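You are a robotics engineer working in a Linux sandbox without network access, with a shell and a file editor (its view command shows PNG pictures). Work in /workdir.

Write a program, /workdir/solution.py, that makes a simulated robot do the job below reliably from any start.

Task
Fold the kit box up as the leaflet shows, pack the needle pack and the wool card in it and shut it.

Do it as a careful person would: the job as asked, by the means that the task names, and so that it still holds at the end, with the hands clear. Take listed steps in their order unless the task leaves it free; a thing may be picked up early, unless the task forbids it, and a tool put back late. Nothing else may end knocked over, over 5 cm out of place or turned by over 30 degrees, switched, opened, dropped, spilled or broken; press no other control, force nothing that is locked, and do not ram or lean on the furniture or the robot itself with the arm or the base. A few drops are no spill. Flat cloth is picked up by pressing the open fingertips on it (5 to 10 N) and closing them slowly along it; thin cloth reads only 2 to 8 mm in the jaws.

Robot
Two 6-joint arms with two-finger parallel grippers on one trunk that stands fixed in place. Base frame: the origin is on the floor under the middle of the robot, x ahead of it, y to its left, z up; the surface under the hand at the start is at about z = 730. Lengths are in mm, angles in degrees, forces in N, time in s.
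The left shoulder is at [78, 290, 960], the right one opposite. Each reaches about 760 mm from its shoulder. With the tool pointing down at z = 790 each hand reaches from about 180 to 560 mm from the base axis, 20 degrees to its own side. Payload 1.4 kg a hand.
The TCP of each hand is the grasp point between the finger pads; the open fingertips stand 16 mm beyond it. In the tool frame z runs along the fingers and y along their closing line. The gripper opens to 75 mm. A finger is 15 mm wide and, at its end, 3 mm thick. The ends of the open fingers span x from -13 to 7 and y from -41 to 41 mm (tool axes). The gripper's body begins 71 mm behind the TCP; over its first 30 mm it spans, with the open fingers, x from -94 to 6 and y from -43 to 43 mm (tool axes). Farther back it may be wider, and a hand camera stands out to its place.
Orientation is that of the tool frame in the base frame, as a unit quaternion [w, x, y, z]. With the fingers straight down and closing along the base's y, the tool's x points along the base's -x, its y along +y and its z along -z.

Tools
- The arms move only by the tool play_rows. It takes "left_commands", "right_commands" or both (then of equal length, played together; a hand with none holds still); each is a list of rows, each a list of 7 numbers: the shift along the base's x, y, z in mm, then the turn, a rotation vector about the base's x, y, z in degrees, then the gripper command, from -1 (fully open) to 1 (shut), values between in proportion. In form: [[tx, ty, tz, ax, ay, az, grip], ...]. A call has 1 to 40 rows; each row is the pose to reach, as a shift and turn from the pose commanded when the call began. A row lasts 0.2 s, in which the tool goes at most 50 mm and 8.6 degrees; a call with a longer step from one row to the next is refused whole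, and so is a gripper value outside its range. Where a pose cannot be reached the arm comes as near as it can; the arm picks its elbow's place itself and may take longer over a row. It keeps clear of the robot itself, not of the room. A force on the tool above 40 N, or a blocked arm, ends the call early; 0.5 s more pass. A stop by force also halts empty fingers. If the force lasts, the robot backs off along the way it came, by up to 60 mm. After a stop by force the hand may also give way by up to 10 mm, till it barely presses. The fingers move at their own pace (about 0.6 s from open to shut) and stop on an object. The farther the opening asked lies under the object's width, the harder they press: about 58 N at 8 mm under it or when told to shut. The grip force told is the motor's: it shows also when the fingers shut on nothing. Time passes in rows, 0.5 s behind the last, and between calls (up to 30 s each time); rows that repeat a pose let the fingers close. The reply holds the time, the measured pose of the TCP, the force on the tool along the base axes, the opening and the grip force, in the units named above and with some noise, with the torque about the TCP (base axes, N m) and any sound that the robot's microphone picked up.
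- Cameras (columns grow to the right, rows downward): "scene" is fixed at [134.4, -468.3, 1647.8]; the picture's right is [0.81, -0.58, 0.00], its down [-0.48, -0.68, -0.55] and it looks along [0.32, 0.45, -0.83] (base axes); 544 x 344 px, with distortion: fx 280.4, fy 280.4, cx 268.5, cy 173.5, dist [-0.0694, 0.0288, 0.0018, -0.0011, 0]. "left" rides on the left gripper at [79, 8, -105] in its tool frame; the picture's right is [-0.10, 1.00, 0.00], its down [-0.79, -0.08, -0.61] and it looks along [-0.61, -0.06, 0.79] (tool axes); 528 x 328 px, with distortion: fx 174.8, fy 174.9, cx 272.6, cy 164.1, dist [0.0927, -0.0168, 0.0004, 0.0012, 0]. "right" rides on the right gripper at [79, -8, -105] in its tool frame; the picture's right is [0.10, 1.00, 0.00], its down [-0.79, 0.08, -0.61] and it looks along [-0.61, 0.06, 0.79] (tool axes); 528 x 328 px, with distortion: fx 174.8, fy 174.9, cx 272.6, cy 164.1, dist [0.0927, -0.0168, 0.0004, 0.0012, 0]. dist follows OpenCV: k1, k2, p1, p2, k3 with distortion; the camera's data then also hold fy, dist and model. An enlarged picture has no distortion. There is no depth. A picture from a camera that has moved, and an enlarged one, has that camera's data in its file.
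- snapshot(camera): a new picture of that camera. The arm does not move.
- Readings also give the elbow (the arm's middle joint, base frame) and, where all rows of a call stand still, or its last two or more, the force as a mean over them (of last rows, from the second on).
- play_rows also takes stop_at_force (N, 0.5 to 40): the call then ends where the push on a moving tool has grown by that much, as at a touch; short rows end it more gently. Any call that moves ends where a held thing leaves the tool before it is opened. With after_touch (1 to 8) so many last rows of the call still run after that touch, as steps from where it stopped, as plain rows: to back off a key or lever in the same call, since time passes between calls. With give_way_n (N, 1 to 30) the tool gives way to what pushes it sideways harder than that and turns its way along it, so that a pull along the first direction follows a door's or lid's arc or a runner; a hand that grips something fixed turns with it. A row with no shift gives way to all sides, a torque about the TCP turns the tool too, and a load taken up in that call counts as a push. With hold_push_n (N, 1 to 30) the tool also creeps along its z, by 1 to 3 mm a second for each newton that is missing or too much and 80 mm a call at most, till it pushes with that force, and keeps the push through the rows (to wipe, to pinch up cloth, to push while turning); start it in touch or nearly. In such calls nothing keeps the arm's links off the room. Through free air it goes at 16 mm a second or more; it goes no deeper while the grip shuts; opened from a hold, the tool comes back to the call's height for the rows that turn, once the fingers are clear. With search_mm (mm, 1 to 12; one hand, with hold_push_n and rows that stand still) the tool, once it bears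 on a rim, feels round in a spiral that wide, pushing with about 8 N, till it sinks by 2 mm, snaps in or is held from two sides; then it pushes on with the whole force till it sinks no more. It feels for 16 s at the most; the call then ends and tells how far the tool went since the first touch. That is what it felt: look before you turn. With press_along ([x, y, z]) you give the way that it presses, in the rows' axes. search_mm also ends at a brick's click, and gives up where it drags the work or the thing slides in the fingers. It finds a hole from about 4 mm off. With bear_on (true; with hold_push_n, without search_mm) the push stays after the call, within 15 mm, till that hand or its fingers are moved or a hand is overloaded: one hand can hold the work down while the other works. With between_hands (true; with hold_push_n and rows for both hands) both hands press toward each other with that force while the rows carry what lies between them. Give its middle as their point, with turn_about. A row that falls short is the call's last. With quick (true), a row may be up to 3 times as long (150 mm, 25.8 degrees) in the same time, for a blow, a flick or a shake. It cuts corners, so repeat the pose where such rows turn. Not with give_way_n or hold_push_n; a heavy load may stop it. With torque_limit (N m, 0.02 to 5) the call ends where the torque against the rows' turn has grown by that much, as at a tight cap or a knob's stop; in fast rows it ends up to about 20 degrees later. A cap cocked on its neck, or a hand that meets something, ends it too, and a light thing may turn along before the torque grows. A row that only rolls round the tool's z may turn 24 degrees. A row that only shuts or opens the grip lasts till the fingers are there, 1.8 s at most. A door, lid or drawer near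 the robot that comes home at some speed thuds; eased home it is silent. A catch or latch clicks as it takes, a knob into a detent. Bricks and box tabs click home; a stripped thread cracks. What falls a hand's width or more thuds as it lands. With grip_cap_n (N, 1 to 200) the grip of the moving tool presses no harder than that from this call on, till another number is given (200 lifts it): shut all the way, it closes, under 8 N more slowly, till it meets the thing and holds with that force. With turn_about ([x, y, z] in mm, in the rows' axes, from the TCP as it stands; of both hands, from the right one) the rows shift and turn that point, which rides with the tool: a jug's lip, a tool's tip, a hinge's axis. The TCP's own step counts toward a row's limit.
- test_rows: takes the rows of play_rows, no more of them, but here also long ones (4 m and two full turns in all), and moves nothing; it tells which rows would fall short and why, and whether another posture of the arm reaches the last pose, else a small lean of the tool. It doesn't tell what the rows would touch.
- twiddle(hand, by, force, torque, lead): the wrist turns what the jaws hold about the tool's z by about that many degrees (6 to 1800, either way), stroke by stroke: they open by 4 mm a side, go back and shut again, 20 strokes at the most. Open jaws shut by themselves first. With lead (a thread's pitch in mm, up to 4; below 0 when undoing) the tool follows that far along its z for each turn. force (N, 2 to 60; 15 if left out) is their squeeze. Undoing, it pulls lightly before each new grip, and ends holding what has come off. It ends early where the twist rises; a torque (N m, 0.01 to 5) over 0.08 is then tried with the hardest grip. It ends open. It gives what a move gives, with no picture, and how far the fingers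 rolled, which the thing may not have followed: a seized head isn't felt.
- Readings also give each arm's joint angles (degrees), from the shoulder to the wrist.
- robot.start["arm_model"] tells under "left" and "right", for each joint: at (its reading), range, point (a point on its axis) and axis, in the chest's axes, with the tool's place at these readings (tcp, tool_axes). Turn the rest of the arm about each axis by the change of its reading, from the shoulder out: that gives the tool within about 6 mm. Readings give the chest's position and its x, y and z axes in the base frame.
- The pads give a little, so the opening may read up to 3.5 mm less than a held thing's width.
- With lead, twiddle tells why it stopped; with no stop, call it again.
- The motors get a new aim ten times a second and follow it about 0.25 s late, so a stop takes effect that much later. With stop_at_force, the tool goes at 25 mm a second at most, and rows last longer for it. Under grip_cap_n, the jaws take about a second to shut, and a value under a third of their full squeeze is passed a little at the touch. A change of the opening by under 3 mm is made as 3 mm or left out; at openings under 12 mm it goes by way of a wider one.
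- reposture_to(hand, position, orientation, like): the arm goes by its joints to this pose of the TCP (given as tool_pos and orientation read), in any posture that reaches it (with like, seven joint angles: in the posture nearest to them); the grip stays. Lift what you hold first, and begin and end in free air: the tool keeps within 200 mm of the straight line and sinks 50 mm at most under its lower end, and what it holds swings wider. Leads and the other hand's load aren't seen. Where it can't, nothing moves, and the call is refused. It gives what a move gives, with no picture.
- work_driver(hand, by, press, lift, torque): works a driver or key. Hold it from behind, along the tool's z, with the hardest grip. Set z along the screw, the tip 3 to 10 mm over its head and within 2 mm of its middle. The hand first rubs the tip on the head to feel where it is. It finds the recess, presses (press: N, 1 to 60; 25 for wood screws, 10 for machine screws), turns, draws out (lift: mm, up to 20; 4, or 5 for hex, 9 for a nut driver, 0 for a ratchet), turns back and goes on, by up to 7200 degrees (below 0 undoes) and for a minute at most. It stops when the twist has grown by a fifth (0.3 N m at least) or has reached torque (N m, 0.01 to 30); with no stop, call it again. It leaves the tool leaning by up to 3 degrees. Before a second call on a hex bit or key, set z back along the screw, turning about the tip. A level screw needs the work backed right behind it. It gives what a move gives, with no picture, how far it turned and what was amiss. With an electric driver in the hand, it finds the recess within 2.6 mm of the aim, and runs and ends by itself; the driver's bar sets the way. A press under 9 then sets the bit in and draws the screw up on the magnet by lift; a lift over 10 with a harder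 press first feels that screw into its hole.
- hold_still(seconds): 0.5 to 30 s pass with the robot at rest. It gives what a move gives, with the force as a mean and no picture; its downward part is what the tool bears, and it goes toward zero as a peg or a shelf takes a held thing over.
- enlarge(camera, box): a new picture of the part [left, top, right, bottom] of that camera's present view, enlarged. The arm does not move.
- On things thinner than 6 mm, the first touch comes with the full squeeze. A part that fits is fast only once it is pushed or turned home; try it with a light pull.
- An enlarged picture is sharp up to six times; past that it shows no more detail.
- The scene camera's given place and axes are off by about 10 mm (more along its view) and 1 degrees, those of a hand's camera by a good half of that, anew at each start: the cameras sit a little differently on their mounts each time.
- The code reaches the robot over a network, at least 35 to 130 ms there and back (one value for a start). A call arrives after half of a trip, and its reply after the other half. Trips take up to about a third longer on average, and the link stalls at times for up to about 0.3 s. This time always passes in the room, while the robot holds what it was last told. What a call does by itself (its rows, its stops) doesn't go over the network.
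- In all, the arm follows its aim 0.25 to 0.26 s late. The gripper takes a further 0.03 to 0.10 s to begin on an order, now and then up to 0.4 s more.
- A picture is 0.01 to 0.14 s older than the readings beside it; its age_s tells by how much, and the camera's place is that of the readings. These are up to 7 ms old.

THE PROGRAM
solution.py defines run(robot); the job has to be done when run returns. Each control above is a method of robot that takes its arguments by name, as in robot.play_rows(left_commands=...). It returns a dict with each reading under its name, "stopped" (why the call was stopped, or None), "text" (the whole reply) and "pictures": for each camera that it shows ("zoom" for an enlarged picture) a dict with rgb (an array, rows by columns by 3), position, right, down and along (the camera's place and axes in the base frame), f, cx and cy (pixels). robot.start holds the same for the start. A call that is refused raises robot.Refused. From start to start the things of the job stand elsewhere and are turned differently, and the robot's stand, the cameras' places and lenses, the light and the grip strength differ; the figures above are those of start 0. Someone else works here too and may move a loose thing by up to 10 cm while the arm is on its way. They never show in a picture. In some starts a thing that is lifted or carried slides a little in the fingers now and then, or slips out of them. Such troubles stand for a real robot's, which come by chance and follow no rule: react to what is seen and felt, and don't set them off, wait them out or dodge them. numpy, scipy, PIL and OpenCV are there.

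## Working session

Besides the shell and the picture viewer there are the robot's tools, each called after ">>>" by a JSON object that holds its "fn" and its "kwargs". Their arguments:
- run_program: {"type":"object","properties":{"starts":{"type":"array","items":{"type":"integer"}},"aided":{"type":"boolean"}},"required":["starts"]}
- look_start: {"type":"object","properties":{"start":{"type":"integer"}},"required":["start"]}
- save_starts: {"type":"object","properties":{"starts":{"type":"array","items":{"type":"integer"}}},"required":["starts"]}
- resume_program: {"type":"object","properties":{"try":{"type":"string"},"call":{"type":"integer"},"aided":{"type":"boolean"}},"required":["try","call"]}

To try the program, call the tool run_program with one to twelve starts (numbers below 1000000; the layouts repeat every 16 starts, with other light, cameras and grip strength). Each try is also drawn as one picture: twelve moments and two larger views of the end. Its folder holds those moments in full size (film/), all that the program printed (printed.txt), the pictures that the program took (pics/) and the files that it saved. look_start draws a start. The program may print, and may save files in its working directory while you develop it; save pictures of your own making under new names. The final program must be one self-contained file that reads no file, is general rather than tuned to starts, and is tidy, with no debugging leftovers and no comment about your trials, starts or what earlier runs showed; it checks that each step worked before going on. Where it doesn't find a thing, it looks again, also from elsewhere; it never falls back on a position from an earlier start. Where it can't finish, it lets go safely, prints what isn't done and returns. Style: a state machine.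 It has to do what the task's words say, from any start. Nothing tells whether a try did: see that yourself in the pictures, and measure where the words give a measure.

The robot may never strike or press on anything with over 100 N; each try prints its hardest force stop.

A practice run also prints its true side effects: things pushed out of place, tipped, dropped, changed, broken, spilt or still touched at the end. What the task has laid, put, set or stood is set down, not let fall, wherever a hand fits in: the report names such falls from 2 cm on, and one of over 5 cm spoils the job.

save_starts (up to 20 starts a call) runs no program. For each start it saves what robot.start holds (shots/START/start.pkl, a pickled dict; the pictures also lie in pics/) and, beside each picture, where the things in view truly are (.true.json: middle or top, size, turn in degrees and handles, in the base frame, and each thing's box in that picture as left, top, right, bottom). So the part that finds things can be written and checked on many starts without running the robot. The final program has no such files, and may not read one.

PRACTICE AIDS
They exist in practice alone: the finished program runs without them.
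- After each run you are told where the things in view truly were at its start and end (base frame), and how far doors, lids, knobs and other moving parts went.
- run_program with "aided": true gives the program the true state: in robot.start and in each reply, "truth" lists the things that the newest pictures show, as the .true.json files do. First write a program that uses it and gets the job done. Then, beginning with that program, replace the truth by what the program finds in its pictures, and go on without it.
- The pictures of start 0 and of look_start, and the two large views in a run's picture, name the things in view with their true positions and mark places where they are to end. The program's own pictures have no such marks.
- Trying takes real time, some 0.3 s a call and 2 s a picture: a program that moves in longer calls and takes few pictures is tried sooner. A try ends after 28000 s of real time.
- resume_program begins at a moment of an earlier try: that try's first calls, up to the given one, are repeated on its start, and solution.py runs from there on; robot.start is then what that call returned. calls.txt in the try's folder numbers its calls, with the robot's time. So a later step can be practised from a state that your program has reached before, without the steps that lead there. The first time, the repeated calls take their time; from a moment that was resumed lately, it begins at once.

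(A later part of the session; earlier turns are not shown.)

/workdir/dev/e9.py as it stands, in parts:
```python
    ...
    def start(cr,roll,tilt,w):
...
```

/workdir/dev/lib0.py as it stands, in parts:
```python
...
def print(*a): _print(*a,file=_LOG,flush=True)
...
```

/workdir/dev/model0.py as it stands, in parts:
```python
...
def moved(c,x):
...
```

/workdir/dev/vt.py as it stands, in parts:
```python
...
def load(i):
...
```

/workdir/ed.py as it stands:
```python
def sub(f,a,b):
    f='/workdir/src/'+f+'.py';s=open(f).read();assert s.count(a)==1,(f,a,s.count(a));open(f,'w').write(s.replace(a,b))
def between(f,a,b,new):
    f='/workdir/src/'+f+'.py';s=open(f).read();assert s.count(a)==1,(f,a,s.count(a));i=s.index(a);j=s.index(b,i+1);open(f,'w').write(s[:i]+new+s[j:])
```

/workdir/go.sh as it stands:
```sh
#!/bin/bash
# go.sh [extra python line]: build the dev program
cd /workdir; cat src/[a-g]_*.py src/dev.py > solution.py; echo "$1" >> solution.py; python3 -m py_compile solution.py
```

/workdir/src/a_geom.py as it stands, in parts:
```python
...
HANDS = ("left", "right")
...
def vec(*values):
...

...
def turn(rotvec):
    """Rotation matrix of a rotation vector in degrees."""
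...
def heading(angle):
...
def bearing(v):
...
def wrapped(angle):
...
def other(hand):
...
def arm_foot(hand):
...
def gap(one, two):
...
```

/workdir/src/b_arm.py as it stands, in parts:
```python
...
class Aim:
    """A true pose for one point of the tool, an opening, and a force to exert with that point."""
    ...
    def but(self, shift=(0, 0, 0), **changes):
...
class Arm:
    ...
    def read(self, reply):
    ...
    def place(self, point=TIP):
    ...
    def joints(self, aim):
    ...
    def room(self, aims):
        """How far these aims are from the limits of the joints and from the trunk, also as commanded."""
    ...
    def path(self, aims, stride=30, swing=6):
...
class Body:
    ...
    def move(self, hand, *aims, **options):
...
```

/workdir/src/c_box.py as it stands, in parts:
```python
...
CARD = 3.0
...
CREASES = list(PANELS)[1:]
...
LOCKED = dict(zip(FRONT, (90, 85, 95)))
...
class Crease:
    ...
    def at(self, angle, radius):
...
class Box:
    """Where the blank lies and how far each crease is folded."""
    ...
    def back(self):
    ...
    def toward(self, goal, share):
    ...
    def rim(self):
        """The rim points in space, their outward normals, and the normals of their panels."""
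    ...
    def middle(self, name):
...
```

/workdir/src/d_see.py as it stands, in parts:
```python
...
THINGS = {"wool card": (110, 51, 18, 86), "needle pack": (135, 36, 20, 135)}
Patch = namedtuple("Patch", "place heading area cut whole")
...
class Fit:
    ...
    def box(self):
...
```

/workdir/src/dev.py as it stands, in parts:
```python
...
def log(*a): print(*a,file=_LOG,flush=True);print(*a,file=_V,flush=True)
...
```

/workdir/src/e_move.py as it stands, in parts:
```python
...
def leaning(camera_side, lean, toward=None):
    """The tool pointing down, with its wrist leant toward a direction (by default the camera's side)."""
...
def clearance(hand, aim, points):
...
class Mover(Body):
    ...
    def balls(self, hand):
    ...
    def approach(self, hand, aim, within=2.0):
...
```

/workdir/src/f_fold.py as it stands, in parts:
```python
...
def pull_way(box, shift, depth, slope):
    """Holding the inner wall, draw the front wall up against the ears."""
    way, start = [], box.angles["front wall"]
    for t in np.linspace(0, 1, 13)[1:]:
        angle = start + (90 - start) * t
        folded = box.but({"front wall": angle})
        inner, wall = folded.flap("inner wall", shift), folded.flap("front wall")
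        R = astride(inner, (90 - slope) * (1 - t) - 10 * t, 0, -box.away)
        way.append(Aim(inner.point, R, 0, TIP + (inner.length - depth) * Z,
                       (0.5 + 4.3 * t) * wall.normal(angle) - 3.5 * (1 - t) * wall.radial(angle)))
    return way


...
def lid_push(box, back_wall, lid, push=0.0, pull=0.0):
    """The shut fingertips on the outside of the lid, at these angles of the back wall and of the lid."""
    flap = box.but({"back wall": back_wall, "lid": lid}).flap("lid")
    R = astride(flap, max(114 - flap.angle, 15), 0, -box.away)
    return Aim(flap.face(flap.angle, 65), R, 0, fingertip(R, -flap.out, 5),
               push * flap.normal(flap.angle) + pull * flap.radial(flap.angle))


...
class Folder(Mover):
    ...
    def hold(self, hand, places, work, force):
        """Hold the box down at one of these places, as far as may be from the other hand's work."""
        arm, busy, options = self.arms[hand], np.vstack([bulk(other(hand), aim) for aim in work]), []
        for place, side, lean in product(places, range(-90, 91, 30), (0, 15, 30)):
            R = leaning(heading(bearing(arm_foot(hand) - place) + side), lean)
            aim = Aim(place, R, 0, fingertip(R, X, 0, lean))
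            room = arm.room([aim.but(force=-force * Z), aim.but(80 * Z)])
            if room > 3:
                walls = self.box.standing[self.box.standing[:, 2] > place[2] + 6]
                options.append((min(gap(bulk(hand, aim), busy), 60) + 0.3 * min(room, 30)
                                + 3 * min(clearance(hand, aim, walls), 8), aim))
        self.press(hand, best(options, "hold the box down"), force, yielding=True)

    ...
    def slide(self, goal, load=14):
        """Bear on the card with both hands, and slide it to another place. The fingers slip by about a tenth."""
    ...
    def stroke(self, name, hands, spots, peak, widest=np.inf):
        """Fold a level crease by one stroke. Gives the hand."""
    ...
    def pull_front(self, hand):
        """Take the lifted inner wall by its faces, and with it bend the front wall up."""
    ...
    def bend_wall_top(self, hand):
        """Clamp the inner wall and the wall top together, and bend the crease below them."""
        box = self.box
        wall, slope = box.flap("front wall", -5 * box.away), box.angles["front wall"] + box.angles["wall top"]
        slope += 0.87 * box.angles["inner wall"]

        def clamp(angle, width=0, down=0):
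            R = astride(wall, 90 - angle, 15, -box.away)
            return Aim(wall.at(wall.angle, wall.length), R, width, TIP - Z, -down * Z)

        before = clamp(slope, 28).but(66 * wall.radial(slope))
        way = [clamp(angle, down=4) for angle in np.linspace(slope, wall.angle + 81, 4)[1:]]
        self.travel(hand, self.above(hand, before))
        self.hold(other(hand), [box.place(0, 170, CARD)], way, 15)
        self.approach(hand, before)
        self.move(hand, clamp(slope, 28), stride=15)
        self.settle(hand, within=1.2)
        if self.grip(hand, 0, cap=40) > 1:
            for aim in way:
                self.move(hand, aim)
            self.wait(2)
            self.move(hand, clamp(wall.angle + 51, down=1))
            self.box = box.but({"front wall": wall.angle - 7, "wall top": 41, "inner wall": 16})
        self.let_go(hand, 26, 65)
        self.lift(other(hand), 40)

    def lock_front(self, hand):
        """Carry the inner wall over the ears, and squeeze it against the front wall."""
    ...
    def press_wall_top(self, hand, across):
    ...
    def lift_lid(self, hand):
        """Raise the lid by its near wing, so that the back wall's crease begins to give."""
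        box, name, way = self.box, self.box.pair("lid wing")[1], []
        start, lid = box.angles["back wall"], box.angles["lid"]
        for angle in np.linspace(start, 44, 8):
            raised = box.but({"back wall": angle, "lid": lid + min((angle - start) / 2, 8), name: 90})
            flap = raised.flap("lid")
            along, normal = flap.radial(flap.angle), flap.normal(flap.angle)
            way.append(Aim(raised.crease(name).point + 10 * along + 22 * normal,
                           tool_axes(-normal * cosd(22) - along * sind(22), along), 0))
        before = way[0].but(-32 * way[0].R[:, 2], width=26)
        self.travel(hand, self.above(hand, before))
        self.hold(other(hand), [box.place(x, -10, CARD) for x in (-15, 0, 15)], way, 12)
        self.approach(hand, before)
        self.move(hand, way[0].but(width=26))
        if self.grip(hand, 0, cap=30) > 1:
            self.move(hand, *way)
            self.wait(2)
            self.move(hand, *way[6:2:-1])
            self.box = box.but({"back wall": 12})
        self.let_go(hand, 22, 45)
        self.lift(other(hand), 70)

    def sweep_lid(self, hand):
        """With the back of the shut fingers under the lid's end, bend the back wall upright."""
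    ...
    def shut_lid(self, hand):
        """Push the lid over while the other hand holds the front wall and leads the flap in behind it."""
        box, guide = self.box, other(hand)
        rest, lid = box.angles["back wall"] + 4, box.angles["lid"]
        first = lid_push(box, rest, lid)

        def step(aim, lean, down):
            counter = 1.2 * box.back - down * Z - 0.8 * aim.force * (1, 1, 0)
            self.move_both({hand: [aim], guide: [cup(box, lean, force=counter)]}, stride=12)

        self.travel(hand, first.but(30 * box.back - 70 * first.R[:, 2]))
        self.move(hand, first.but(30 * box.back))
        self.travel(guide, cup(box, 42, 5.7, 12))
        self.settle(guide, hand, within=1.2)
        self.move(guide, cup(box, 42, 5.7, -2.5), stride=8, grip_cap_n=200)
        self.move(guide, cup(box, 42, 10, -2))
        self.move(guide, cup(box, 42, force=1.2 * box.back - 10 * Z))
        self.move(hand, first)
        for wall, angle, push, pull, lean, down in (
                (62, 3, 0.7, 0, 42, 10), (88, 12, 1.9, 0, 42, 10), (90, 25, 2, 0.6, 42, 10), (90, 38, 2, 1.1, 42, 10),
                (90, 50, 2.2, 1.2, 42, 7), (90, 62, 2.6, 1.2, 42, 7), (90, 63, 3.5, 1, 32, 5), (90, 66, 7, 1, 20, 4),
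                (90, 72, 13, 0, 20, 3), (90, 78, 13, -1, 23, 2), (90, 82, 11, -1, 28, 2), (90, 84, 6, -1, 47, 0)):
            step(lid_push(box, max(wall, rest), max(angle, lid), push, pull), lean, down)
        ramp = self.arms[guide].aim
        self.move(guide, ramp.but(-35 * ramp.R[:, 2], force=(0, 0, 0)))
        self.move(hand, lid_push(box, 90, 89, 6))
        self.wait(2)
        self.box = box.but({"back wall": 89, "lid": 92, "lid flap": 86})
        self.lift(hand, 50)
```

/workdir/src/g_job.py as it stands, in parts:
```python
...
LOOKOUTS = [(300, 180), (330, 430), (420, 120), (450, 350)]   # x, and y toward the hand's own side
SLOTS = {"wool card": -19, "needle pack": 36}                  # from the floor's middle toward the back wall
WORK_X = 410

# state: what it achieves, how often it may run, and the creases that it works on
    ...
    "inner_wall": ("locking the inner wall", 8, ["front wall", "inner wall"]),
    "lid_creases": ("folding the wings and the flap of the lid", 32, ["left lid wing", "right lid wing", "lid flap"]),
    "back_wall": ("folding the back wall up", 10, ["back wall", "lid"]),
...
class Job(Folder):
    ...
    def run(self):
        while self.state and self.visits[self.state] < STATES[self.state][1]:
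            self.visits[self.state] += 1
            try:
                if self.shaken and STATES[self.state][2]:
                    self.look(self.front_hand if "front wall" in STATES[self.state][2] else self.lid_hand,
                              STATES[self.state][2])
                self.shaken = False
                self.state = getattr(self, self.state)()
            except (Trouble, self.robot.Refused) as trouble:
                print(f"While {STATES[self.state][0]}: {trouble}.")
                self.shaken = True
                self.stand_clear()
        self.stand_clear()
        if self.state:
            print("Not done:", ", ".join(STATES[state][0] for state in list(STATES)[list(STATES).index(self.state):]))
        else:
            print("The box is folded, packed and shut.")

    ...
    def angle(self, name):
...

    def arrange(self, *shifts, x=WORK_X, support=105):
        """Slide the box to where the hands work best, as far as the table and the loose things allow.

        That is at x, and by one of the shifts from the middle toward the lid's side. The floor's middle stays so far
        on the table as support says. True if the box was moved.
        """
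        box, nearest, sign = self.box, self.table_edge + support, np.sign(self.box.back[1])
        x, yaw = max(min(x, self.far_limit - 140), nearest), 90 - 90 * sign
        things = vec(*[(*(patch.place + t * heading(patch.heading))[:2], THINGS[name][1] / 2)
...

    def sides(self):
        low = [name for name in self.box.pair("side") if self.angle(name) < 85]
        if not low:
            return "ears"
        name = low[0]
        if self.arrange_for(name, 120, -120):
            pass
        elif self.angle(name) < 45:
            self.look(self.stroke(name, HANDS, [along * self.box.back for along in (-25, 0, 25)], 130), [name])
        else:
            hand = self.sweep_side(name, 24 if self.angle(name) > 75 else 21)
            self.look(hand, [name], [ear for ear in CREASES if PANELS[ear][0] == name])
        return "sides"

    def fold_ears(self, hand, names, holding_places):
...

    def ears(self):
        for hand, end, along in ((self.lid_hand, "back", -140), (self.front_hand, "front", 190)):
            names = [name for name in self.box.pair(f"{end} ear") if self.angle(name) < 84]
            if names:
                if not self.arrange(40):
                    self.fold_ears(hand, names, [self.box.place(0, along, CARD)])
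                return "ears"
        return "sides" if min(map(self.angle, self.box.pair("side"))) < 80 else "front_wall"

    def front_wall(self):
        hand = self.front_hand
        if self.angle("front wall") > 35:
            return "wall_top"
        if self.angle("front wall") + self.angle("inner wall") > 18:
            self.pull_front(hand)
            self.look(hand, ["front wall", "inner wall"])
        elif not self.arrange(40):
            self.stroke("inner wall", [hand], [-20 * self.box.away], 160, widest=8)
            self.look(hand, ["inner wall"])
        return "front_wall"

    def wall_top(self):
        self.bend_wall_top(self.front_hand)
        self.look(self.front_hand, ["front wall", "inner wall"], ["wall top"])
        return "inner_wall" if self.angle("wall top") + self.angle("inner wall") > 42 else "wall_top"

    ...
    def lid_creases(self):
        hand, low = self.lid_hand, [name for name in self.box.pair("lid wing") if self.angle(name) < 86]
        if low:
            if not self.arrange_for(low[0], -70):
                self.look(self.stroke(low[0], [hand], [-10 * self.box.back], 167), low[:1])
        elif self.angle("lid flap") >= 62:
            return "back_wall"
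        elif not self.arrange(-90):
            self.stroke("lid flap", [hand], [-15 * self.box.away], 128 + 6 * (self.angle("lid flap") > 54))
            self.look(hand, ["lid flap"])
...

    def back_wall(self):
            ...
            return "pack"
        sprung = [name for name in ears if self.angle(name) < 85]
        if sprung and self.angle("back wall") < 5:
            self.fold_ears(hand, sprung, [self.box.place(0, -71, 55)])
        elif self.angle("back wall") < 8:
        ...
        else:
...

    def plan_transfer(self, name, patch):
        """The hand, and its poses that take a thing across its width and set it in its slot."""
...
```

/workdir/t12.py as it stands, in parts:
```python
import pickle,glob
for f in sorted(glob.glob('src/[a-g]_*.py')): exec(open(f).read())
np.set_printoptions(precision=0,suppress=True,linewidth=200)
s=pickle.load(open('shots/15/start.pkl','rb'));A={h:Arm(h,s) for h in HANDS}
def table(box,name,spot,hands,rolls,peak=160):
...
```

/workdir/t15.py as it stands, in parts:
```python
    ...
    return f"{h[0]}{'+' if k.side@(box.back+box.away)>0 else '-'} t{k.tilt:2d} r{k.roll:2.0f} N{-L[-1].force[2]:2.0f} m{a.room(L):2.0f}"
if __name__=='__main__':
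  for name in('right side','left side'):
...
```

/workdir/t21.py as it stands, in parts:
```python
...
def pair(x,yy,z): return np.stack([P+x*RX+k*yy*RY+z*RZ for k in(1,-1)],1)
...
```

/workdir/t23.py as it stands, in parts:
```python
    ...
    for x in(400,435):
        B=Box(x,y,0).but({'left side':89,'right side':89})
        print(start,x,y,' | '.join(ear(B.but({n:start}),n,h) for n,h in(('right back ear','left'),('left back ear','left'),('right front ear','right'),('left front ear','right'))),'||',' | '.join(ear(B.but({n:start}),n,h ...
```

```bash
cd /workdir && cat > t24.py <<'EOF'
import pickle,glob,sys,traceback
for f in sorted(glob.glob('src/[a-g]_*.py')): exec(open(f).read())
np.set_printoptions(precision=0,suppress=True,linewidth=200)
S=pickle.load(open('shots/15/start.pkl','rb'))
class R: start=S
class J(Job):
    def move_both(s,aims,stride=30,swing=6,**k):
        for h,w in aims.items():
            a=s.arms[h];P=a.path(w,60,15);r=a.room(P)
            if r<s.worst[0]: s.worst=(r,h,sys._getframe(2).f_code.co_name+str(sys._getframe(2).f_lineno))
            a.aim=P[-1];a.q=a.joints(a.aim)[0];a.width=max(a.aim.width,2.3)
        if not any(s.arms[h].aim.place[2]>930 for h in HANDS): s.gap=min(s.gap,gap(s.balls('left'),s.balls('right')))
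        return True
    def travel(s,h,aim,y=False):
        a=s.arms[h];a.aim=aim;s.move(h,aim)
    def settle(s,*a,**k): pass
    def wait(s,*a): pass
    def look(s,*a,**k): pass
UP={'left side':89,'right side':89};EARS={**UP,**{n:90 for n in CREASES if 'ear' in n}};FR={**EARS,**LOCKED};WG={**FR,'left lid wing':90,'right lid wing':90,'lid flap':70}
EAR0={**UP,**{n:-22 for n in CREASES if 'ear' in n}}
def put(j,name):
    h,pick,put=j.plan_transfer(name,Patch(vec(450,350 if 'wool' in name else -280,730),bearing(vec(390,50,0)),0,0,1));j.travel(h,put)
OPS={'back ears':(EAR0,lambda j:j.fold_ears('left',j.box.pair('back ear'),[j.box.place(0,-140,3)])),
'front ears':(EAR0,lambda j:j.fold_ears('right',j.box.pair('front ear'),[j.box.place(0,190,3)])),
'iw stroke':(EARS,lambda j:j.stroke('inner wall',['right'],[-20*j.box.away],160,widest=8)),
'pull':({**EARS,'inner wall':22},lambda j:j.pull_front('right')),
'twist':({**EARS,'inner wall':26,'front wall':49},lambda j:j.bend_wall_top('right')),
'lock':({**EARS,'inner wall':16,'front wall':42,'wall top':41},lambda j:j.lock_front('right')),
'press':(FR,lambda j:j.press_wall_top('right',45)),
'flap0':(FR,lambda j:j.stroke('lid flap',['left'],[-15*j.box.away],128)),
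'flap50':({**FR,'lid flap':50},lambda j:j.stroke('lid flap',['left'],[-15*j.box.away],128)),
'ears2':({**WG,'left back ear':80,'right back ear':80},lambda j:j.fold_ears('left',j.box.pair('back ear'),[j.box.place(0,-71,55)])),
'lift':(WG,lambda j:j.lift_lid('left')),
'sweep':({**WG,'back wall':12},lambda j:j.sweep_lid('left')),
'wool':({**WG,'back wall':42},lambda j:put(j,'wool card')),
'needle':({**WG,'back wall':42},lambda j:put(j,'needle pack')),
'shut':({**WG,'back wall':42},lambda j:j.shut_lid('left'))}
def cell(op,x,y,yaw):
    j=J(R);j.worst=(99,'-','');j.gap=99;j.box=Box(x,y,yaw).but(OPS[op][0])
    for h in HANDS: j.arms[h].aim=Aim(arm_foot(h)*(1,1.6,1)+190*X,leaning(-X,0),75)
    try: OPS[op][1](j)
    except Trouble as t: return '    --    '
    return f"{j.worst[0]:4.0f}{j.worst[1][0]}/{j.gap:3.0f} "
if __name__=='__main__':
  YS=range(-160,161,40)
  print(' '*20,*[f'{y:^10}' for y in YS])
  for op in sys.argv[1:] or OPS:
    for x,yaw in((380,0),(410,0),(435,0),(410,-10),(410,10)): print(f'{op:11s}{x:4d} {yaw:4d}',*[cell(op,x,y,yaw) for y in YS],flush=True)
EOF
(python3 t24.py 'back ears' 'front ears' 'iw stroke' pull twist lock press > /tmp/a1 2>&1 & python3 t24.py flap0 flap50 ears2 lift sweep wool needle shut > /tmp/a2 2>&1; wait); cat /tmp/a1 /tmp/a2
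```

```text
                        -160       -120       -80        -40         0          40         80        120        160    
back ears   380    0  -67l/ 31   -37l/ 26    14l/ 28     9l/ 29     5l/ 30    13l/ 30    11l/ 29    10l/ 27    10l/ 26 
back ears   410    0  -86l/ 31   -57l/ 26   -29l/ 28    13l/ 29     8l/ 30     5l/ 31    13l/ 29    11l/ 28    10l/ 27 
back ears   435    0 -103l/ 31   -74l/ 25   -47l/ 28   -22l/ 29    10l/ 30     6l/ 31    14l/ 30    11l/ 29     9l/ 28 
back ears   410  -10  -93l/ 28   -63l/ 29   -34l/ 30    -5l/ 31    12l/ 29     9l/ 27     6l/ 26    11l/ 29     6l/ 30 
back ears   410   10  -79l/ 28   -50l/ 30     6l/ 30     9l/ 28    14l/ 28    11l/ 29     8l/ 30     7l/ 30     5l/ 31 
front ears  380    0   10r/ 75    10r/ 77    11r/ 78    13r/ 76     5r/ 74     9r/ 73    14r/ 72   -37r/ 71   -67r/ 71 
front ears  410    0   10r/ 76    11r/ 78    13r/ 77     5r/ 75     8r/ 74    13r/ 73   -29r/ 72   -57r/ 71   -86r/ 71 
front ears  435    0    9r/ 77    11r/ 78    14r/ 77     6r/ 75    10r/ 74   -22r/ 73   -47r/ 72   -74r/ 71  -103r/ 71 
front ears  410  -10    5r/ 76     7r/ 75     8r/ 74    11r/ 73    14r/ 72     9r/ 72     6r/ 71   -50r/ 72   -79r/ 70 
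front ears  410   10    6r/ 72    11r/ 73     6r/ 75     9r/ 77    12r/ 77    -5r/ 75   -34r/ 74   -63r/ 72   -93r/ 72 
iw stroke   380    0   28r/ 99    28r/ 99    27r/ 99    27r/ 99    28r/ 99    28r/ 99    29r/ 99    21r/ 99    11r/ 99 
iw stroke   410    0   47r/ 99    47r/ 99    48r/ 99    46r/ 99    40r/ 99    34r/ 99    27r/ 99    18r/ 99     3r/ 99 
iw stroke   435    0   54r/ 99    54r/ 99    50r/ 99    44r/ 99    38r/ 99    32r/ 99    24r/ 99    14r/ 99    25r/ 99 
iw stroke   410  -10   30r/ 99    30r/ 99    29r/ 99    29r/ 99    30r/ 99    28r/ 99    21r/ 99    12r/ 99     9r/ 99 
iw stroke   410   10   52r/ 99    54r/ 99    56r/ 99    52r/ 99    46r/ 99    40r/ 99    32r/ 99    24r/ 99     5r/ 99 
pull        380    0   31r/ 18    37r/ 19    34r/ 18    31r/ 17    26r/ 15    21r/ 13    14r/ 12     1r/ 10    -6r/ 18 
pull        410    0   28r/ 19    34r/ 19    31r/ 17    27r/ 16    22r/ 14    16r/ 13     6r/ 11   -15r/ 19   -25r/ 18 
pull        435    0   25r/ 19    31r/ 18    27r/ 16    23r/ 15    18r/ 14    10r/ 12    -6r/ 10   -15r/ 19   -42r/ 17 
pull        410  -10   36r/ 15    33r/ 14    30r/ 13    27r/ 12    22r/ 11    16r/  9     8r/  8    -9r/ 16   -16r/ 13 
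pull        410   10   15r/ 15    21r/ 15    27r/ 17    27r/ 18    22r/ 19    15r/ 17     4r/ 15    -7r/ 13   -35r/ 16 
twist       380    0   46r/ 51    46r/ 53    39r/ 55    30r/ 53    21r/ 50    11r/ 48    -4r/ 45   -26r/ 63   -28r/ 83 
twist       410    0   46r/ 52    46r/ 54    37r/ 54    29r/ 52    19r/ 50     7r/ 47   -12r/ 58   -12r/ 75   -44r/ 61 
twist       435    0   46r/ 53    44r/ 55    35r/ 53    26r/ 51    16r/ 49     1r/ 51   -24r/ 62   -27r/ 86   -59r/ 67 
twist       410  -10   44r/ 53    35r/ 51    27r/ 49    19r/ 47     9r/ 46    -4r/ 44   -19r/ 60   -18r/ 73   -51r/ 65 
twist       410   10   46r/ 50    46r/ 49    46r/ 51    40r/ 53    30r/ 55    19r/ 52     0r/ 49    -5r/ 66   -38r/ 91 
lock        380    0   31r/  3    38r/  3    41r/  3    39r/  3    37r/  2    33r/  2    28r/  2    22r/  2     6r/  3 
lock        410    0   28r/  2    35r/  3    38r/  3    36r/  3    33r/  1    28r/  2    23r/  2    14r/  2   -13r/  3 
lock        435    0   25r/  2    32r/  3    35r/  3    32r/  2    29r/  2    24r/  2    17r/  2    -3r/  2   -31r/  3 
lock        410  -10   41r/  3    41r/  1    40r/  2    38r/  2    35r/  2    31r/  2    26r/  3    19r/  3    -4r/  1 
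lock        410   10   15r/  2    21r/  1    27r/  2    32r/  3    30r/  3    26r/  3    19r/  2     3r/  2   -24r/  2 
press       380    0   33r/ 99    31r/ 99    30r/ 99    27r/ 99    23r/ 99    18r/ 99    10r/ 99    -8r/ 99   -34r/ 99 
press       410    0   28r/ 99    27r/ 99    24r/ 99    21r/ 99    16r/ 99     8r/ 99    -7r/ 99   -31r/ 99   -56r/ 99 
press       435    0   23r/ 99    21r/ 99    19r/ 99    14r/ 99     5r/ 99    -7r/ 99   -27r/ 99   -50r/ 99   -75r/ 99 
press       410  -10   31r/ 99    30r/ 99    28r/ 99    25r/ 99    22r/ 99    16r/ 99     6r/ 99   -11r/ 99   -36r/ 99 
press       410   10   25r/ 99    23r/ 99    21r/ 99    16r/ 99     9r/ 99    -4r/ 99   -26r/ 99   -50r/ 99   -75r/ 99 
                        -160       -120       -80        -40         0          40         80        120        160    
flap0       380    0   18l/ 99    25l/ 99    31l/ 99    35l/ 99    40l/ 99    44l/ 99    48l/ 99    51l/ 99    51l/ 99 
flap0       410    0   13l/ 99    21l/ 99    27l/ 99    32l/ 99    37l/ 99    41l/ 99    44l/ 99    47l/ 99    47l/ 99 
flap0       435    0    7l/ 99    17l/ 99    24l/ 99    29l/ 99    33l/ 99    37l/ 99    41l/ 99    44l/ 99    43l/ 99 
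flap0       410  -10   10l/ 99    20l/ 99    26l/ 99    32l/ 99    36l/ 99    40l/ 99    43l/ 99    41l/ 99    38l/ 99 
flap0       410   10   14l/ 99    21l/ 99    27l/ 99    32l/ 99    36l/ 99    40l/ 99    43l/ 99    47l/ 99    49l/ 99 
flap50      380    0   11l/ 99    20l/ 99    27l/ 99    33l/ 99    37l/ 99    42l/ 99    46l/ 99    49l/ 99    52l/ 99 
flap50      410    0    4l/ 99    15l/ 99    23l/ 99    30l/ 99    34l/ 99    38l/ 99    42l/ 99    45l/ 99    48l/ 99 
flap50      435    0   24l/ 99    10l/ 99    19l/ 99    26l/ 99    31l/ 99    35l/ 99    39l/ 99    42l/ 99    45l/ 99 
flap50      410  -10   33l/ 99    15l/ 99    24l/ 99    29l/ 99    34l/ 99    39l/ 99    43l/ 99    44l/ 99    42l/ 99 
flap50      410   10    6l/ 99    15l/ 99    22l/ 99    28l/ 99    33l/ 99    37l/ 99    41l/ 99    44l/ 99    47l/ 99 
ears2       380    0  -76l/-28   -46l/-27     7l/-24    11l/-22    15l/-22    19l/-22    24l/-28    29l/-27    34l/-26 
ears2       410    0  -96l/-21   -30l/-27   -39l/-31    12l/-23    16l/-22    21l/-29    25l/-29    30l/-28    32l/-27 
ears2       435    0 -112l/-22   -84l/-27   -57l/-26   -31l/-31    11l/-22    19l/-30    23l/-29    25l/-28    21r/-27 
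ears2       410  -10 -102l/-22   -73l/-23   -44l/-30    -4l/-22    14l/-28    20l/-27    24l/-25    27l/-24    29l/-23 
ears2       410   10  -87l/-22   -59l/-30   -31l/-30     3l/-27     7l/-25    12l/-24    16l/-31    21l/-30    27l/-30 
lift        380    0   -2l/-34    -5l/-30     4l/-24    10l/-18    16l/-12    21l/ -8    14r/  8     7l/ -0    -1l/  2 
lift        410    0   -7l/-23   -10l/-31     1l/-27     8l/-17    15l/ -9    16r/  0    18l/ -4    10l/ -2     2l/-11 
lift        435    0  -18l/-13   -17l/-31    -2l/-25     6l/-17    13l/ -7     9r/  4    19l/ -5    11l/-16     4l/-13 
lift        410  -10   -1l/-20    -2l/-17     7l/-10    14l/ -5    20l/  7    15l/ 13     7l/  3    -0l/  5    -7l/ -1 
lift        410   10  -16l/-29    -0l/-45    -5l/-38     3l/-31     9l/-26    15l/-19    19l/-15    15r/-11    12l/-22 
sweep       380    0   19r/ 43    19r/ 42    39l/ 37    34l/ 38    26l/ 40    19l/ 40    11l/ 41     3l/ 42    -5l/ 37 
sweep       410    0   20r/ 42    20r/ 42    39l/ 38    32l/ 37    24l/ 39    16l/ 39     8l/ 40    -1l/ 41   -11l/ 36 
sweep       435    0   20r/ 41    20r/ 43    36l/ 39    29l/ 37    21l/ 38    13l/ 40     4l/ 39    -5l/ 34   -21l/ 35 
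sweep       410  -10   31l/ 38    24l/ 38    18l/ 40    11l/ 40     3l/ 41    -5l/ 43   -16l/ 42   -28l/ 38   -35l/ 37 
sweep       410   10   20r/ 39    20r/ 40    20r/ 42    21r/ 43    39l/ 39    31l/ 37    23l/ 38    15l/ 39     7l/ 32 
wool        380    0   37l/ 99    48l/ 99    24l/ 99    41l/ 99    48l/ 99    53l/ 99    58l/ 99    48l/ 99    51l/ 99 
wool        410    0   22l/ 99    30l/ 99    34l/ 99    34l/ 99    44l/ 99    49l/ 99    54l/ 99    54l/ 99    61l/ 99 
wool        435    0   36l/ 99    42l/ 99    45l/ 99    47l/ 99    39l/ 99    46l/ 99    51l/ 99    39l/ 99    58l/ 99 
wool        410  -10   33l/ 99    34l/ 99    42l/ 99    37l/ 99    45l/ 99    51l/ 99    55l/ 99    49l/ 99    57l/ 99 
wool        410   10   24l/ 99    25l/ 99    26l/ 99    32l/ 99    42l/ 99    48l/ 99    40l/ 99    43l/ 99    46l/ 99 
needle      380    0   50r/ 99    60r/ 99    56r/ 99    51r/ 99    45r/ 99    38r/ 99    38r/ 99    28r/ 99    22r/ 99 
needle      410    0   45r/ 99    57r/ 99    52r/ 99    47r/ 99    41r/ 99    47r/ 99    48r/ 99    42r/ 99    36r/ 99 
needle      435    0   41r/ 99    53r/ 99    49r/ 99    43r/ 99    32r/ 99    36r/ 99    34r/ 99    28r/ 99    22r/ 99 
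needle      410  -10   58r/ 99    55r/ 99    50r/ 99    45r/ 99    38r/ 99    42r/ 99    31r/ 99    28r/ 99    25r/ 99 
needle      410   10   49r/ 99    58r/ 99    54r/ 99    49r/ 99    43r/ 99    27r/ 99    31r/ 99    29r/ 99    20r/ 99 
shut        380    0    4l/ 41    20l/ 41    20l/ 41    20l/ 41    11l/ 41     1l/ 41    -8l/ 41   -18l/ 41   -30l/ 41 
shut        410    0  -16l/ 41     4l/ 41    20l/ 41    20l/ 41     8l/ 41    -3l/ 41   -14l/ 41   -26l/ 41   -42l/ 41 
shut        435    0  -34l/ 41    -9l/ 41     6l/ 41    17l/ 41     4l/ 41    -8l/ 41   -20l/ 41   -39l/ 41   -41l/ 41 
shut        410  -10  -32l/ 41    -6l/ 41     1l/ 41   -11l/ 41   -24l/ 41   -37l/ 41   -40l/ 41   -45l/ 41   -65l/ 41 
shut        410   10   -1l/ 41    16l/ 41    20l/ 41    20l/ 41    20l/ 41    18l/ 41     7l/ 41    -3l/ 41   -14l/ 41 
```

```bash
cd /workdir && python3 - <<'EOF'
from ed import *
sub('f_fold','product(places, range(-90, 91, 30), (0, 15, 30)):\n            R = leaning(heading(bearing(arm_foot(hand) - place) + side), lean)\n            aim =','product(places, range(-90, 91, 30), (0, 15, 30, 42)):\n            R = leaning(heading(bearing(arm_foot(hand) - place) + side), lean)\n            aim =')
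sub('f_fold','''        self.hold(other(hand), [box.place(x, -10, CARD) for x in (-15, 0, 15)], way, 12)
        self.approach(hand, before)
        self.move(hand, way[0].but(width=26))''','''        self.hold(other(hand), [box.place(x, -35, CARD) for x in (-15, 0, 15, 30)], way, 12)
        self.approach(hand, before)
        self.move(hand, way[0].but(width=26))''')
EOF
sed -i 's/YS=range(-160,161,40)/YS=range(-80,81,40)/; s/for x,yaw in((380,0),(410,0),(435,0),(410,-10),(410,10))/for x,yaw in((410,4),(435,4))/' t24.py; python3 t24.py ears2 lift lock pull; cat dev/e33.py | head -60; grep -n "hold\|ear" runs/063_start15/log.txt | cut -c1-200 | head -30
```

```text
                        -80        -40         0          40         80    
ears2       410    4    1l/-16     9l/-14    13l/-12    17l/-10    22l/ -8 
ears2       435    4  -54l/ -7     1l/-15    14l/-13    18l/-11    23l/ -9 
lift        410    4   -1l/ -7     6l/ -3    12l/  5    10r/ 54    23l/ 14 
lift        435    4   -5l/ -6     4l/ -3    11l/  5    16l/  9    21l/ 14 
lock        410    4   36r/ 24    35r/ 25    32r/ 25    27r/ 24    22r/ 24 
lock        435    4   32r/ 25    31r/ 25    28r/ 23    23r/ 24    15r/ 24 
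pull        410    4   31r/ 35    27r/ 34    22r/ 34    16r/ 35     5r/ 38 
pull        435    4   28r/ 35    23r/ 33    18r/ 34     9r/ 36    -8r/ 38 
def run(robot):
    b=Hands(robot);box=again(b,'038_start15/pulled')
    h='right';o='left';sh=-5*box.away;side=-box.away
    if MOCK: box=box.but({'front wall':50,'inner wall':20})
    fw,iw=box.angles['front wall'],box.angles['inner wall'];f=box.flap('front wall',sh);s=fw+.87*iw
    def deep(slope,w=0,d=1,F=0): return Aim(f.at(fw,51),astride(f,90-slope,15,side),w,TIP-d*Z,F*-Z)
    b.travel(h,deep(s,28).but(66*f.radial(s)));b.settle(h,within=2)
    b.move(h,deep(s,28),stride=15);b.settle(h,within=1.2);b.grip(h,0,cap=40);rep(b,h,'deep')
    for a in(90,110,130):
        b.move(h,deep(a,F=4));rep(b,h,f'twist{a}')
    b.wait(2);snap(b,'right','c0');b.move(h,deep(100,F=1));b.let_go(h,26,65);save_state(b,'topped')
    sh=-20*box.away;box=true_box(b,box)
    if MOCK: box=box.but({'wall top':40,'inner wall':10})
    rest,wt,iw=[box.angles[n] for n in('front wall','wall top','inner wall')];way=[]
    for front,t,i,push in((rest,wt,iw,0),(65,wt+3,iw+2,1),(78,wt+8,iw+4,2),(88,wt+15,iw+8,2.5),(88,wt+25,iw+15,3),(88,82,iw+25,3.5),(88,92,50,4)):
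        f=box.but({'front wall':front,'wall top':t,'inner wall':i}).flap('inner wall',sh)
        R=astride(f,40,0,side);way.append(Aim(f.at(f.angle,28)-1.5*f.normal(f.angle),R,46,fingertip(R,box.back,48),push*f.normal(f.angle)))
    f=box.flap('front wall',sh)
    def cup(z,w,lean,push,down):
        R=astride(f,lean,0,side);return Aim(f.at(90,z-1.5)-1.5*box.back,R,w,fingertip(R,-box.back,w),force=push*box.back-down*Z)
    b.lift(o,80);b.press(o,b.best_hold(o,[box.place(x,50,3) for x in(-15,0,15)],way+[cup(12,20,0,0,0)]),16)
    b.travel(h,way[0].but(-15*box.back));b.settle(h,within=2)
    for i,w in enumerate(way):
        b.work(h,w)
        if i>2: rep(b,h,'carry')
    save_state(b,'carried');snap(b,'right','c1')
    for z,w,lean,H in((32,50,28,4.5),(30,47,15,4.5),(24,43,4,4),(17,37,0,3),(12,29,0,2)): b.work(h,cup(z,w,lean,H,1.5),grip_cap_n=25);rep(b,h,'squeeze')
    b.work(h,cup(11,20,0,2,0));b.work(h,cup(11,10,0,1,0).but(width=0),grip_cap_n=200);rep(b,h,'58N')
    b.work(h,cup(9,10,0,1,3).but(width=0),grip_cap_n=5);b.wait(1);rep(b,h,'5N')
    b.work(h,cup(11,10,0,0,0).but(width=30),grip_cap_n=200);b.let_go(h,30,65);b.lift(o,80);save_state(b,'locked');log(tstr(b.reply))
```

```bash
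cd /workdir && python3 - <<'EOF'
from ed import *
between('g_job','    def arrange(self','    def sides(self):','''    def arrange(self, *shifts, x=405, least=None):
        """Slide the box to where the hands work best, as far as the table and the loose things allow.

        That is at x, and by one of the shifts from the middle toward the lid's side; the farther from those, the
        nearer to the robot, down to the least x. True if the box was moved.
        """
        box, sign, options = self.box, np.sign(self.box.back[1]), []
        x, least = min(x, self.far_limit - 140), least or max(self.table_edge + 105, 375)
        things = vec(*[(*(patch.place + t * heading(patch.heading))[:2], THINGS[name][1] / 2)
                       for name, patch in self.loose.items() for t in np.linspace(-0.4, 0.4, 5) * THINGS[name][0]])
        card = Box(0, 0, 0, box.angles).rim[0][:, :2]

        def space(at):
            local = (things[:, :2] - (at.x, at.y)) @ turn(Z * at.yaw)[:2, :2]
            return np.min(cdist(local, card) - things[:, 2:])

        for y, nearer, turned in product(range(-200, 201, 10), (0, 20, 40), (0, -7, 7, -14, 14)):
            off = min(abs(y - sign * shift) for shift in shifts)
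            goal = Box(max(least, x - off / 2 - nearer), y, 90 - 87 * sign + turned, box.angles)
            cost = off + 1.5 * nearer + 8 * abs(turned) + 0.2 * abs(y - box.y) + 6 * max(0, 35 - space(goal))
            options.append((cost, goal))
        for _, goal in sorted(options, key=lambda option: option[0]):
            offs = vec(goal.x - box.x, goal.y - box.y, wrapped(goal.yaw - box.yaw))
            if np.all(abs(offs) < vec(18, 40, 6) / (1 + self.shaken)):
                return False
            if all(space(box.toward(goal, share)) > min(12, space(box) - 1) for share in np.linspace(0, 1, 9)):
                self.slide(goal)
                self.look(self.lid_hand)
                return True
        return False

    def arrange_for(self, name, *shifts):
        """Slide the box to where a flap on its far side is in reach, or one on its near side lies on the table."""
        if (self.box.middle(name) - self.box.place(0, 0)) @ self.box.away > 0:
            return self.arrange(*shifts, x=390, least=max(self.table_edge + 55, 340))
        x = np.clip(self.table_edge + 160, 400, 475)
        return self.arrange(*shifts, x=x, least=x)

''')
sub('g_job','WORK_X = 410\n','')
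sub('g_job','''                self.shaken = False
                self.state = getattr(self, self.state)()
''','''                self.state, self.shaken = getattr(self, self.state)(), False
''')
between('g_job','    def ears(self):','    def wall_top(','''    def ears(self):
        for hand, end, enough, along in ((self.lid_hand, "back", 86, -140), (self.front_hand, "front", 84, 190)):
            names = [name for name in self.box.pair(f"{end} ear") if self.angle(name) < enough]
            if names:
                if not self.arrange(-0.3 * along):
                    self.fold_ears(hand, names, [self.box.place(0, along, CARD)])
                return "ears"
        return "sides" if min(map(self.angle, self.box.pair("side"))) < 80 else "front_wall"

    def front_wall(self):
        hand = self.front_hand
        if self.angle("front wall") > 35:
            return "wall_top"
        if self.arrange(-50):
            pass
        elif self.angle("front wall") + self.angle("inner wall") > 18:
            self.pull_front(hand)
            self.look(hand, ["front wall", "inner wall"])
        else:
            self.stroke("inner wall", [hand], [-20 * self.box.away], 160, widest=8)
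            self.look(hand, ["inner wall"])
        return "front_wall"

''')
between('g_job','    def ears(self):','        return "sides" if min','''    def ears(self):
        for hand, end, shift, holding in ((self.lid_hand, "back", 50, -140), (self.front_hand, "front", -50, 190)):
            names = [name for name in self.box.pair(f"{end} ear") if self.angle(name) < 85]
            if names:
                if not self.arrange(shift):
                    self.fold_ears(hand, names, [self.box.place(0, holding, CARD)])
                return "ears"
''')
sub('g_job','elif not self.arrange(-90):','elif not self.arrange(-30):')
sub('g_job','self.arrange_for(low[0], -70)','self.arrange_for(low[0], -50)')
sub('g_job','''        sprung = [name for name in ears if self.angle(name) < 85]
        if sprung and self.angle("back wall") < 5:
''','''        sprung, flat = [name for name in ears if self.angle(name) < 82], self.angle("back wall") < 5
        if flat and self.arrange(30 if sprung else -30):
            pass
        elif flat and sprung:
''')
sub('f_fold','''+ 3 * min(clearance(hand, aim, walls), 8), aim))''','''+ 3 * min(clearance(hand, aim, walls), 8) - 0.2 * lean, aim))''')
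EOF
cat > mk.sh <<'EOF'
#!/bin/bash
cd /workdir; ./go.sh; export OMP_NUM_THREADS=1 OPENBLAS_NUM_THREADS=1
echo "$@" | tr ' ' '\n' | xargs -P2 -I{} sh -c 'python3 mock.py {} > /tmp/o{} 2>&1'
for n in "$@"; do echo "--- $n $(tail -n 2 /tmp/o$n | tr '\n' ' ' | cut -c1-150) $(grep 'slide to' /tmp/mk$n/log.txt | sed 's/.*slide to //' | tr -d '\n')"; grep "!!\|TROUBLE" /tmp/mk$n/log.txt | cut -c1-170 | awk '!s[$0]++' | head -${MAXL:-8}; done
EOF
chmod +x mk.sh; ./mk.sh 15 8 1 9 2 5
```

```text
--- 15 The box is folded, packed and shut. mock ok 831 calls  (370,80,3)(420,60,3)(400,60,3)(375,60,3)(390,-50,3)(420,-50,3)
    !! right near body -3 locate/overlook/travel 1008
    !! left near body -4 arrange_for/arrange/slide 1240
--- 8 The box is folded, packed and shut. mock ok 935 calls  (390,120,177)(475,80,177)(435,-50,177)(435,50,177)(390,50,177)(475,50,177)(435,30,177)
--- 1 The box is folded, packed and shut. mock ok 823 calls  (355,-90,3)(400,-80,3)(375,-50,10)(375,-80,3)(400,-90,3)(375,-90,3)
    !! left near body -2 calibrate/survey_picture/travel 1008
    !! arms gap -11 sides/stroke/<genexpr> 1288
    !! arms gap -37 sides/stroke 1290
    !! arms gap -7 look/park/travel 1008
    !! arms gap -14 back_wall/lift_lid 1455
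--- 9 The box is folded, packed and shut. mock ok 817 calls  (380,100,3)(400,100,3)(405,50,3)(375,20,3)(390,-50,3)
    !! arms gap -5 back_wall/lift_lid 1455
--- 2 The box is folded, packed and shut. mock ok 799 calls  (390,-120,3)(375,-100,3)(400,-120,3)(375,-100,3)
  TROUBLE Trouble('the left hand cannot reach a pose that it needs') ['ears:1727', 'fold_ears:1715', 'travel:1008', 'move:352', 'move_both:359']
    !! arms gap -16 back_wall/lift_lid 1455
    !! left limit [ 59.  55.  64.  90. 104. -24.] -2 back_wall/lift_lid 1455
--- 5 Not done: folding the ears in, folding the front wall up, folding the wall top over, locking the inner wall, folding the wings and the flap of the lid (380,140,177)(400,140,177)(375,130,177)
  TROUBLE Trouble('the right hand cannot reach a pose that it needs') ['ears:1727', 'fold_ears:1718', 'w:1906', 'fold_ear:1344', 'move:352', 'move_both:359']
    !! right limit [ 33.  60.  57.  65.  90. 119.] -1 fold_ear/approach/settle 407
    !! right limit [ 33.  61.  58.  63.  90. 119.] -1 ears/fold_ears/fold_ear 1341
    !! right limit [ 33.  61.  59.  62.  90. 119.] -1 ears/fold_ears/fold_ear 1341
    !! right limit [ 33.  62.  60.  60.  90. 119.] -1 ears/fold_ears/fold_ear 1341
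    !! right limit [ 33.  62.  60.  60.  90. 119.] -1 fold_ears/fold_ear/grip 411
    !! right limit [ 33.  63.  61.  60.  91. 120.] -2 stand_clear/let_go 1029
    !! right limit [ 33.  59.  57.  65.  90. 119.] -1 ears/fold_ears/travel 1008
```

```bash
cd /workdir && python3 - <<'EOF'
import json,glob
for N in range(16):
    T={}
    for f in glob.glob(f'shots/{N}/pics/*.true.json'):
        t=json.load(open(f));T.update({x['name']:x for x in(t['things'] if isinstance(t,dict) else t)})
    print(N,'; '.join(f"{n[:12]} {[int(v) for v in (x.get('centre') or x.get('top'))[:2]]} {x.get('yaw') and int(x['yaw'])}" for n,x in sorted(T.items()) if not n.startswith('kit box ')))
print([ (n,x.get('size')) for n,x in T.items() if not n.startswith('kit box ')])
EOF
python3 - <<'EOF'
from PIL import Image
import glob
ims=[Image.open(glob.glob(f'/workdir/shots/{n}/pics/*scene.png')[0]).convert('RGB') for n in(1,2,4,5,6,9)]
M=Image.new('RGB',(544*3,344*2))
for i,m in enumerate(ims): M.paste(m,(544*(i%3),344*(i//3)))
M.save('/workdir/v/a.png')
EOF
```

```text
0 kit box [518, 38] 3; needle pack [576, -267] -43; thread reel [627, -540] -90; wool card [592, 423] 131; yellow t-shi [515, -810] None
1 kit box [404, 8] 32; needle pack [506, -290] -146; wool card [445, 330] -92
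2 kit box [402, -105] 17; needle pack [501, -377] -116; thread reel [527, -640] -90; wool card [514, 271] -162; yellow t-shi [415, -910] None
3 kit box [504, -41] 141; needle pack [508, -380] -32; wool card [542, 315] 175
4 kit box [415, 18] 20; needle pack [502, -238] 60; thread reel [527, -540] -90; wool card [431, 401] 16
5 kit box [406, 194] 174; needle pack [484, -218] 29; thread reel [527, -440] -90; wool card [430, 486] 71; yellow t-shi [415, -710] None
6 kit box [375, 128] -3; needle pack [472, -206] -117; wool card [490, 497] -166
7 kit box [437, -26] -3; needle pack [560, -330] 102; wool card [488, 358] -7
8 kit box [512, 70] -173; needle pack [659, -326] 150; thread reel [677, -540] -90; wool card [578, 352] -74; yellow t-shi [565, -810] None
9 kit box [368, 71] 35; needle pack [400, -234] -7; wool card [466, 472] 154
10 kit box [463, -15] -11; needle pack [587, -294] -75; wool card [600, 351] -35
11 kit box [416, -19] 19; needle pack [476, -303] 166; wool card [447, 360] -44
12 kit box [426, 23] 11; needle pack [486, -282] 149; thread reel [577, -540] -90; wool card [454, 383] 6; yellow t-shi [465, -810] None
13 kit box [437, -40] -7; needle pack [436, -327] -57; wool card [612, 381] -78
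14 kit box [452, -86] -27; needle pack [579, -345] -76; wool card [528, 324] 37
15 kit box [443, 50] -23; needle pack [490, -221] -45; wool card [515, 435] -1
[('kit box', [173.0, 153.0, 3.0]), ('needle pack', [135.0, 36.0, 20.0]), ('wool card', [110.0, 51.0, 18.0])]
```

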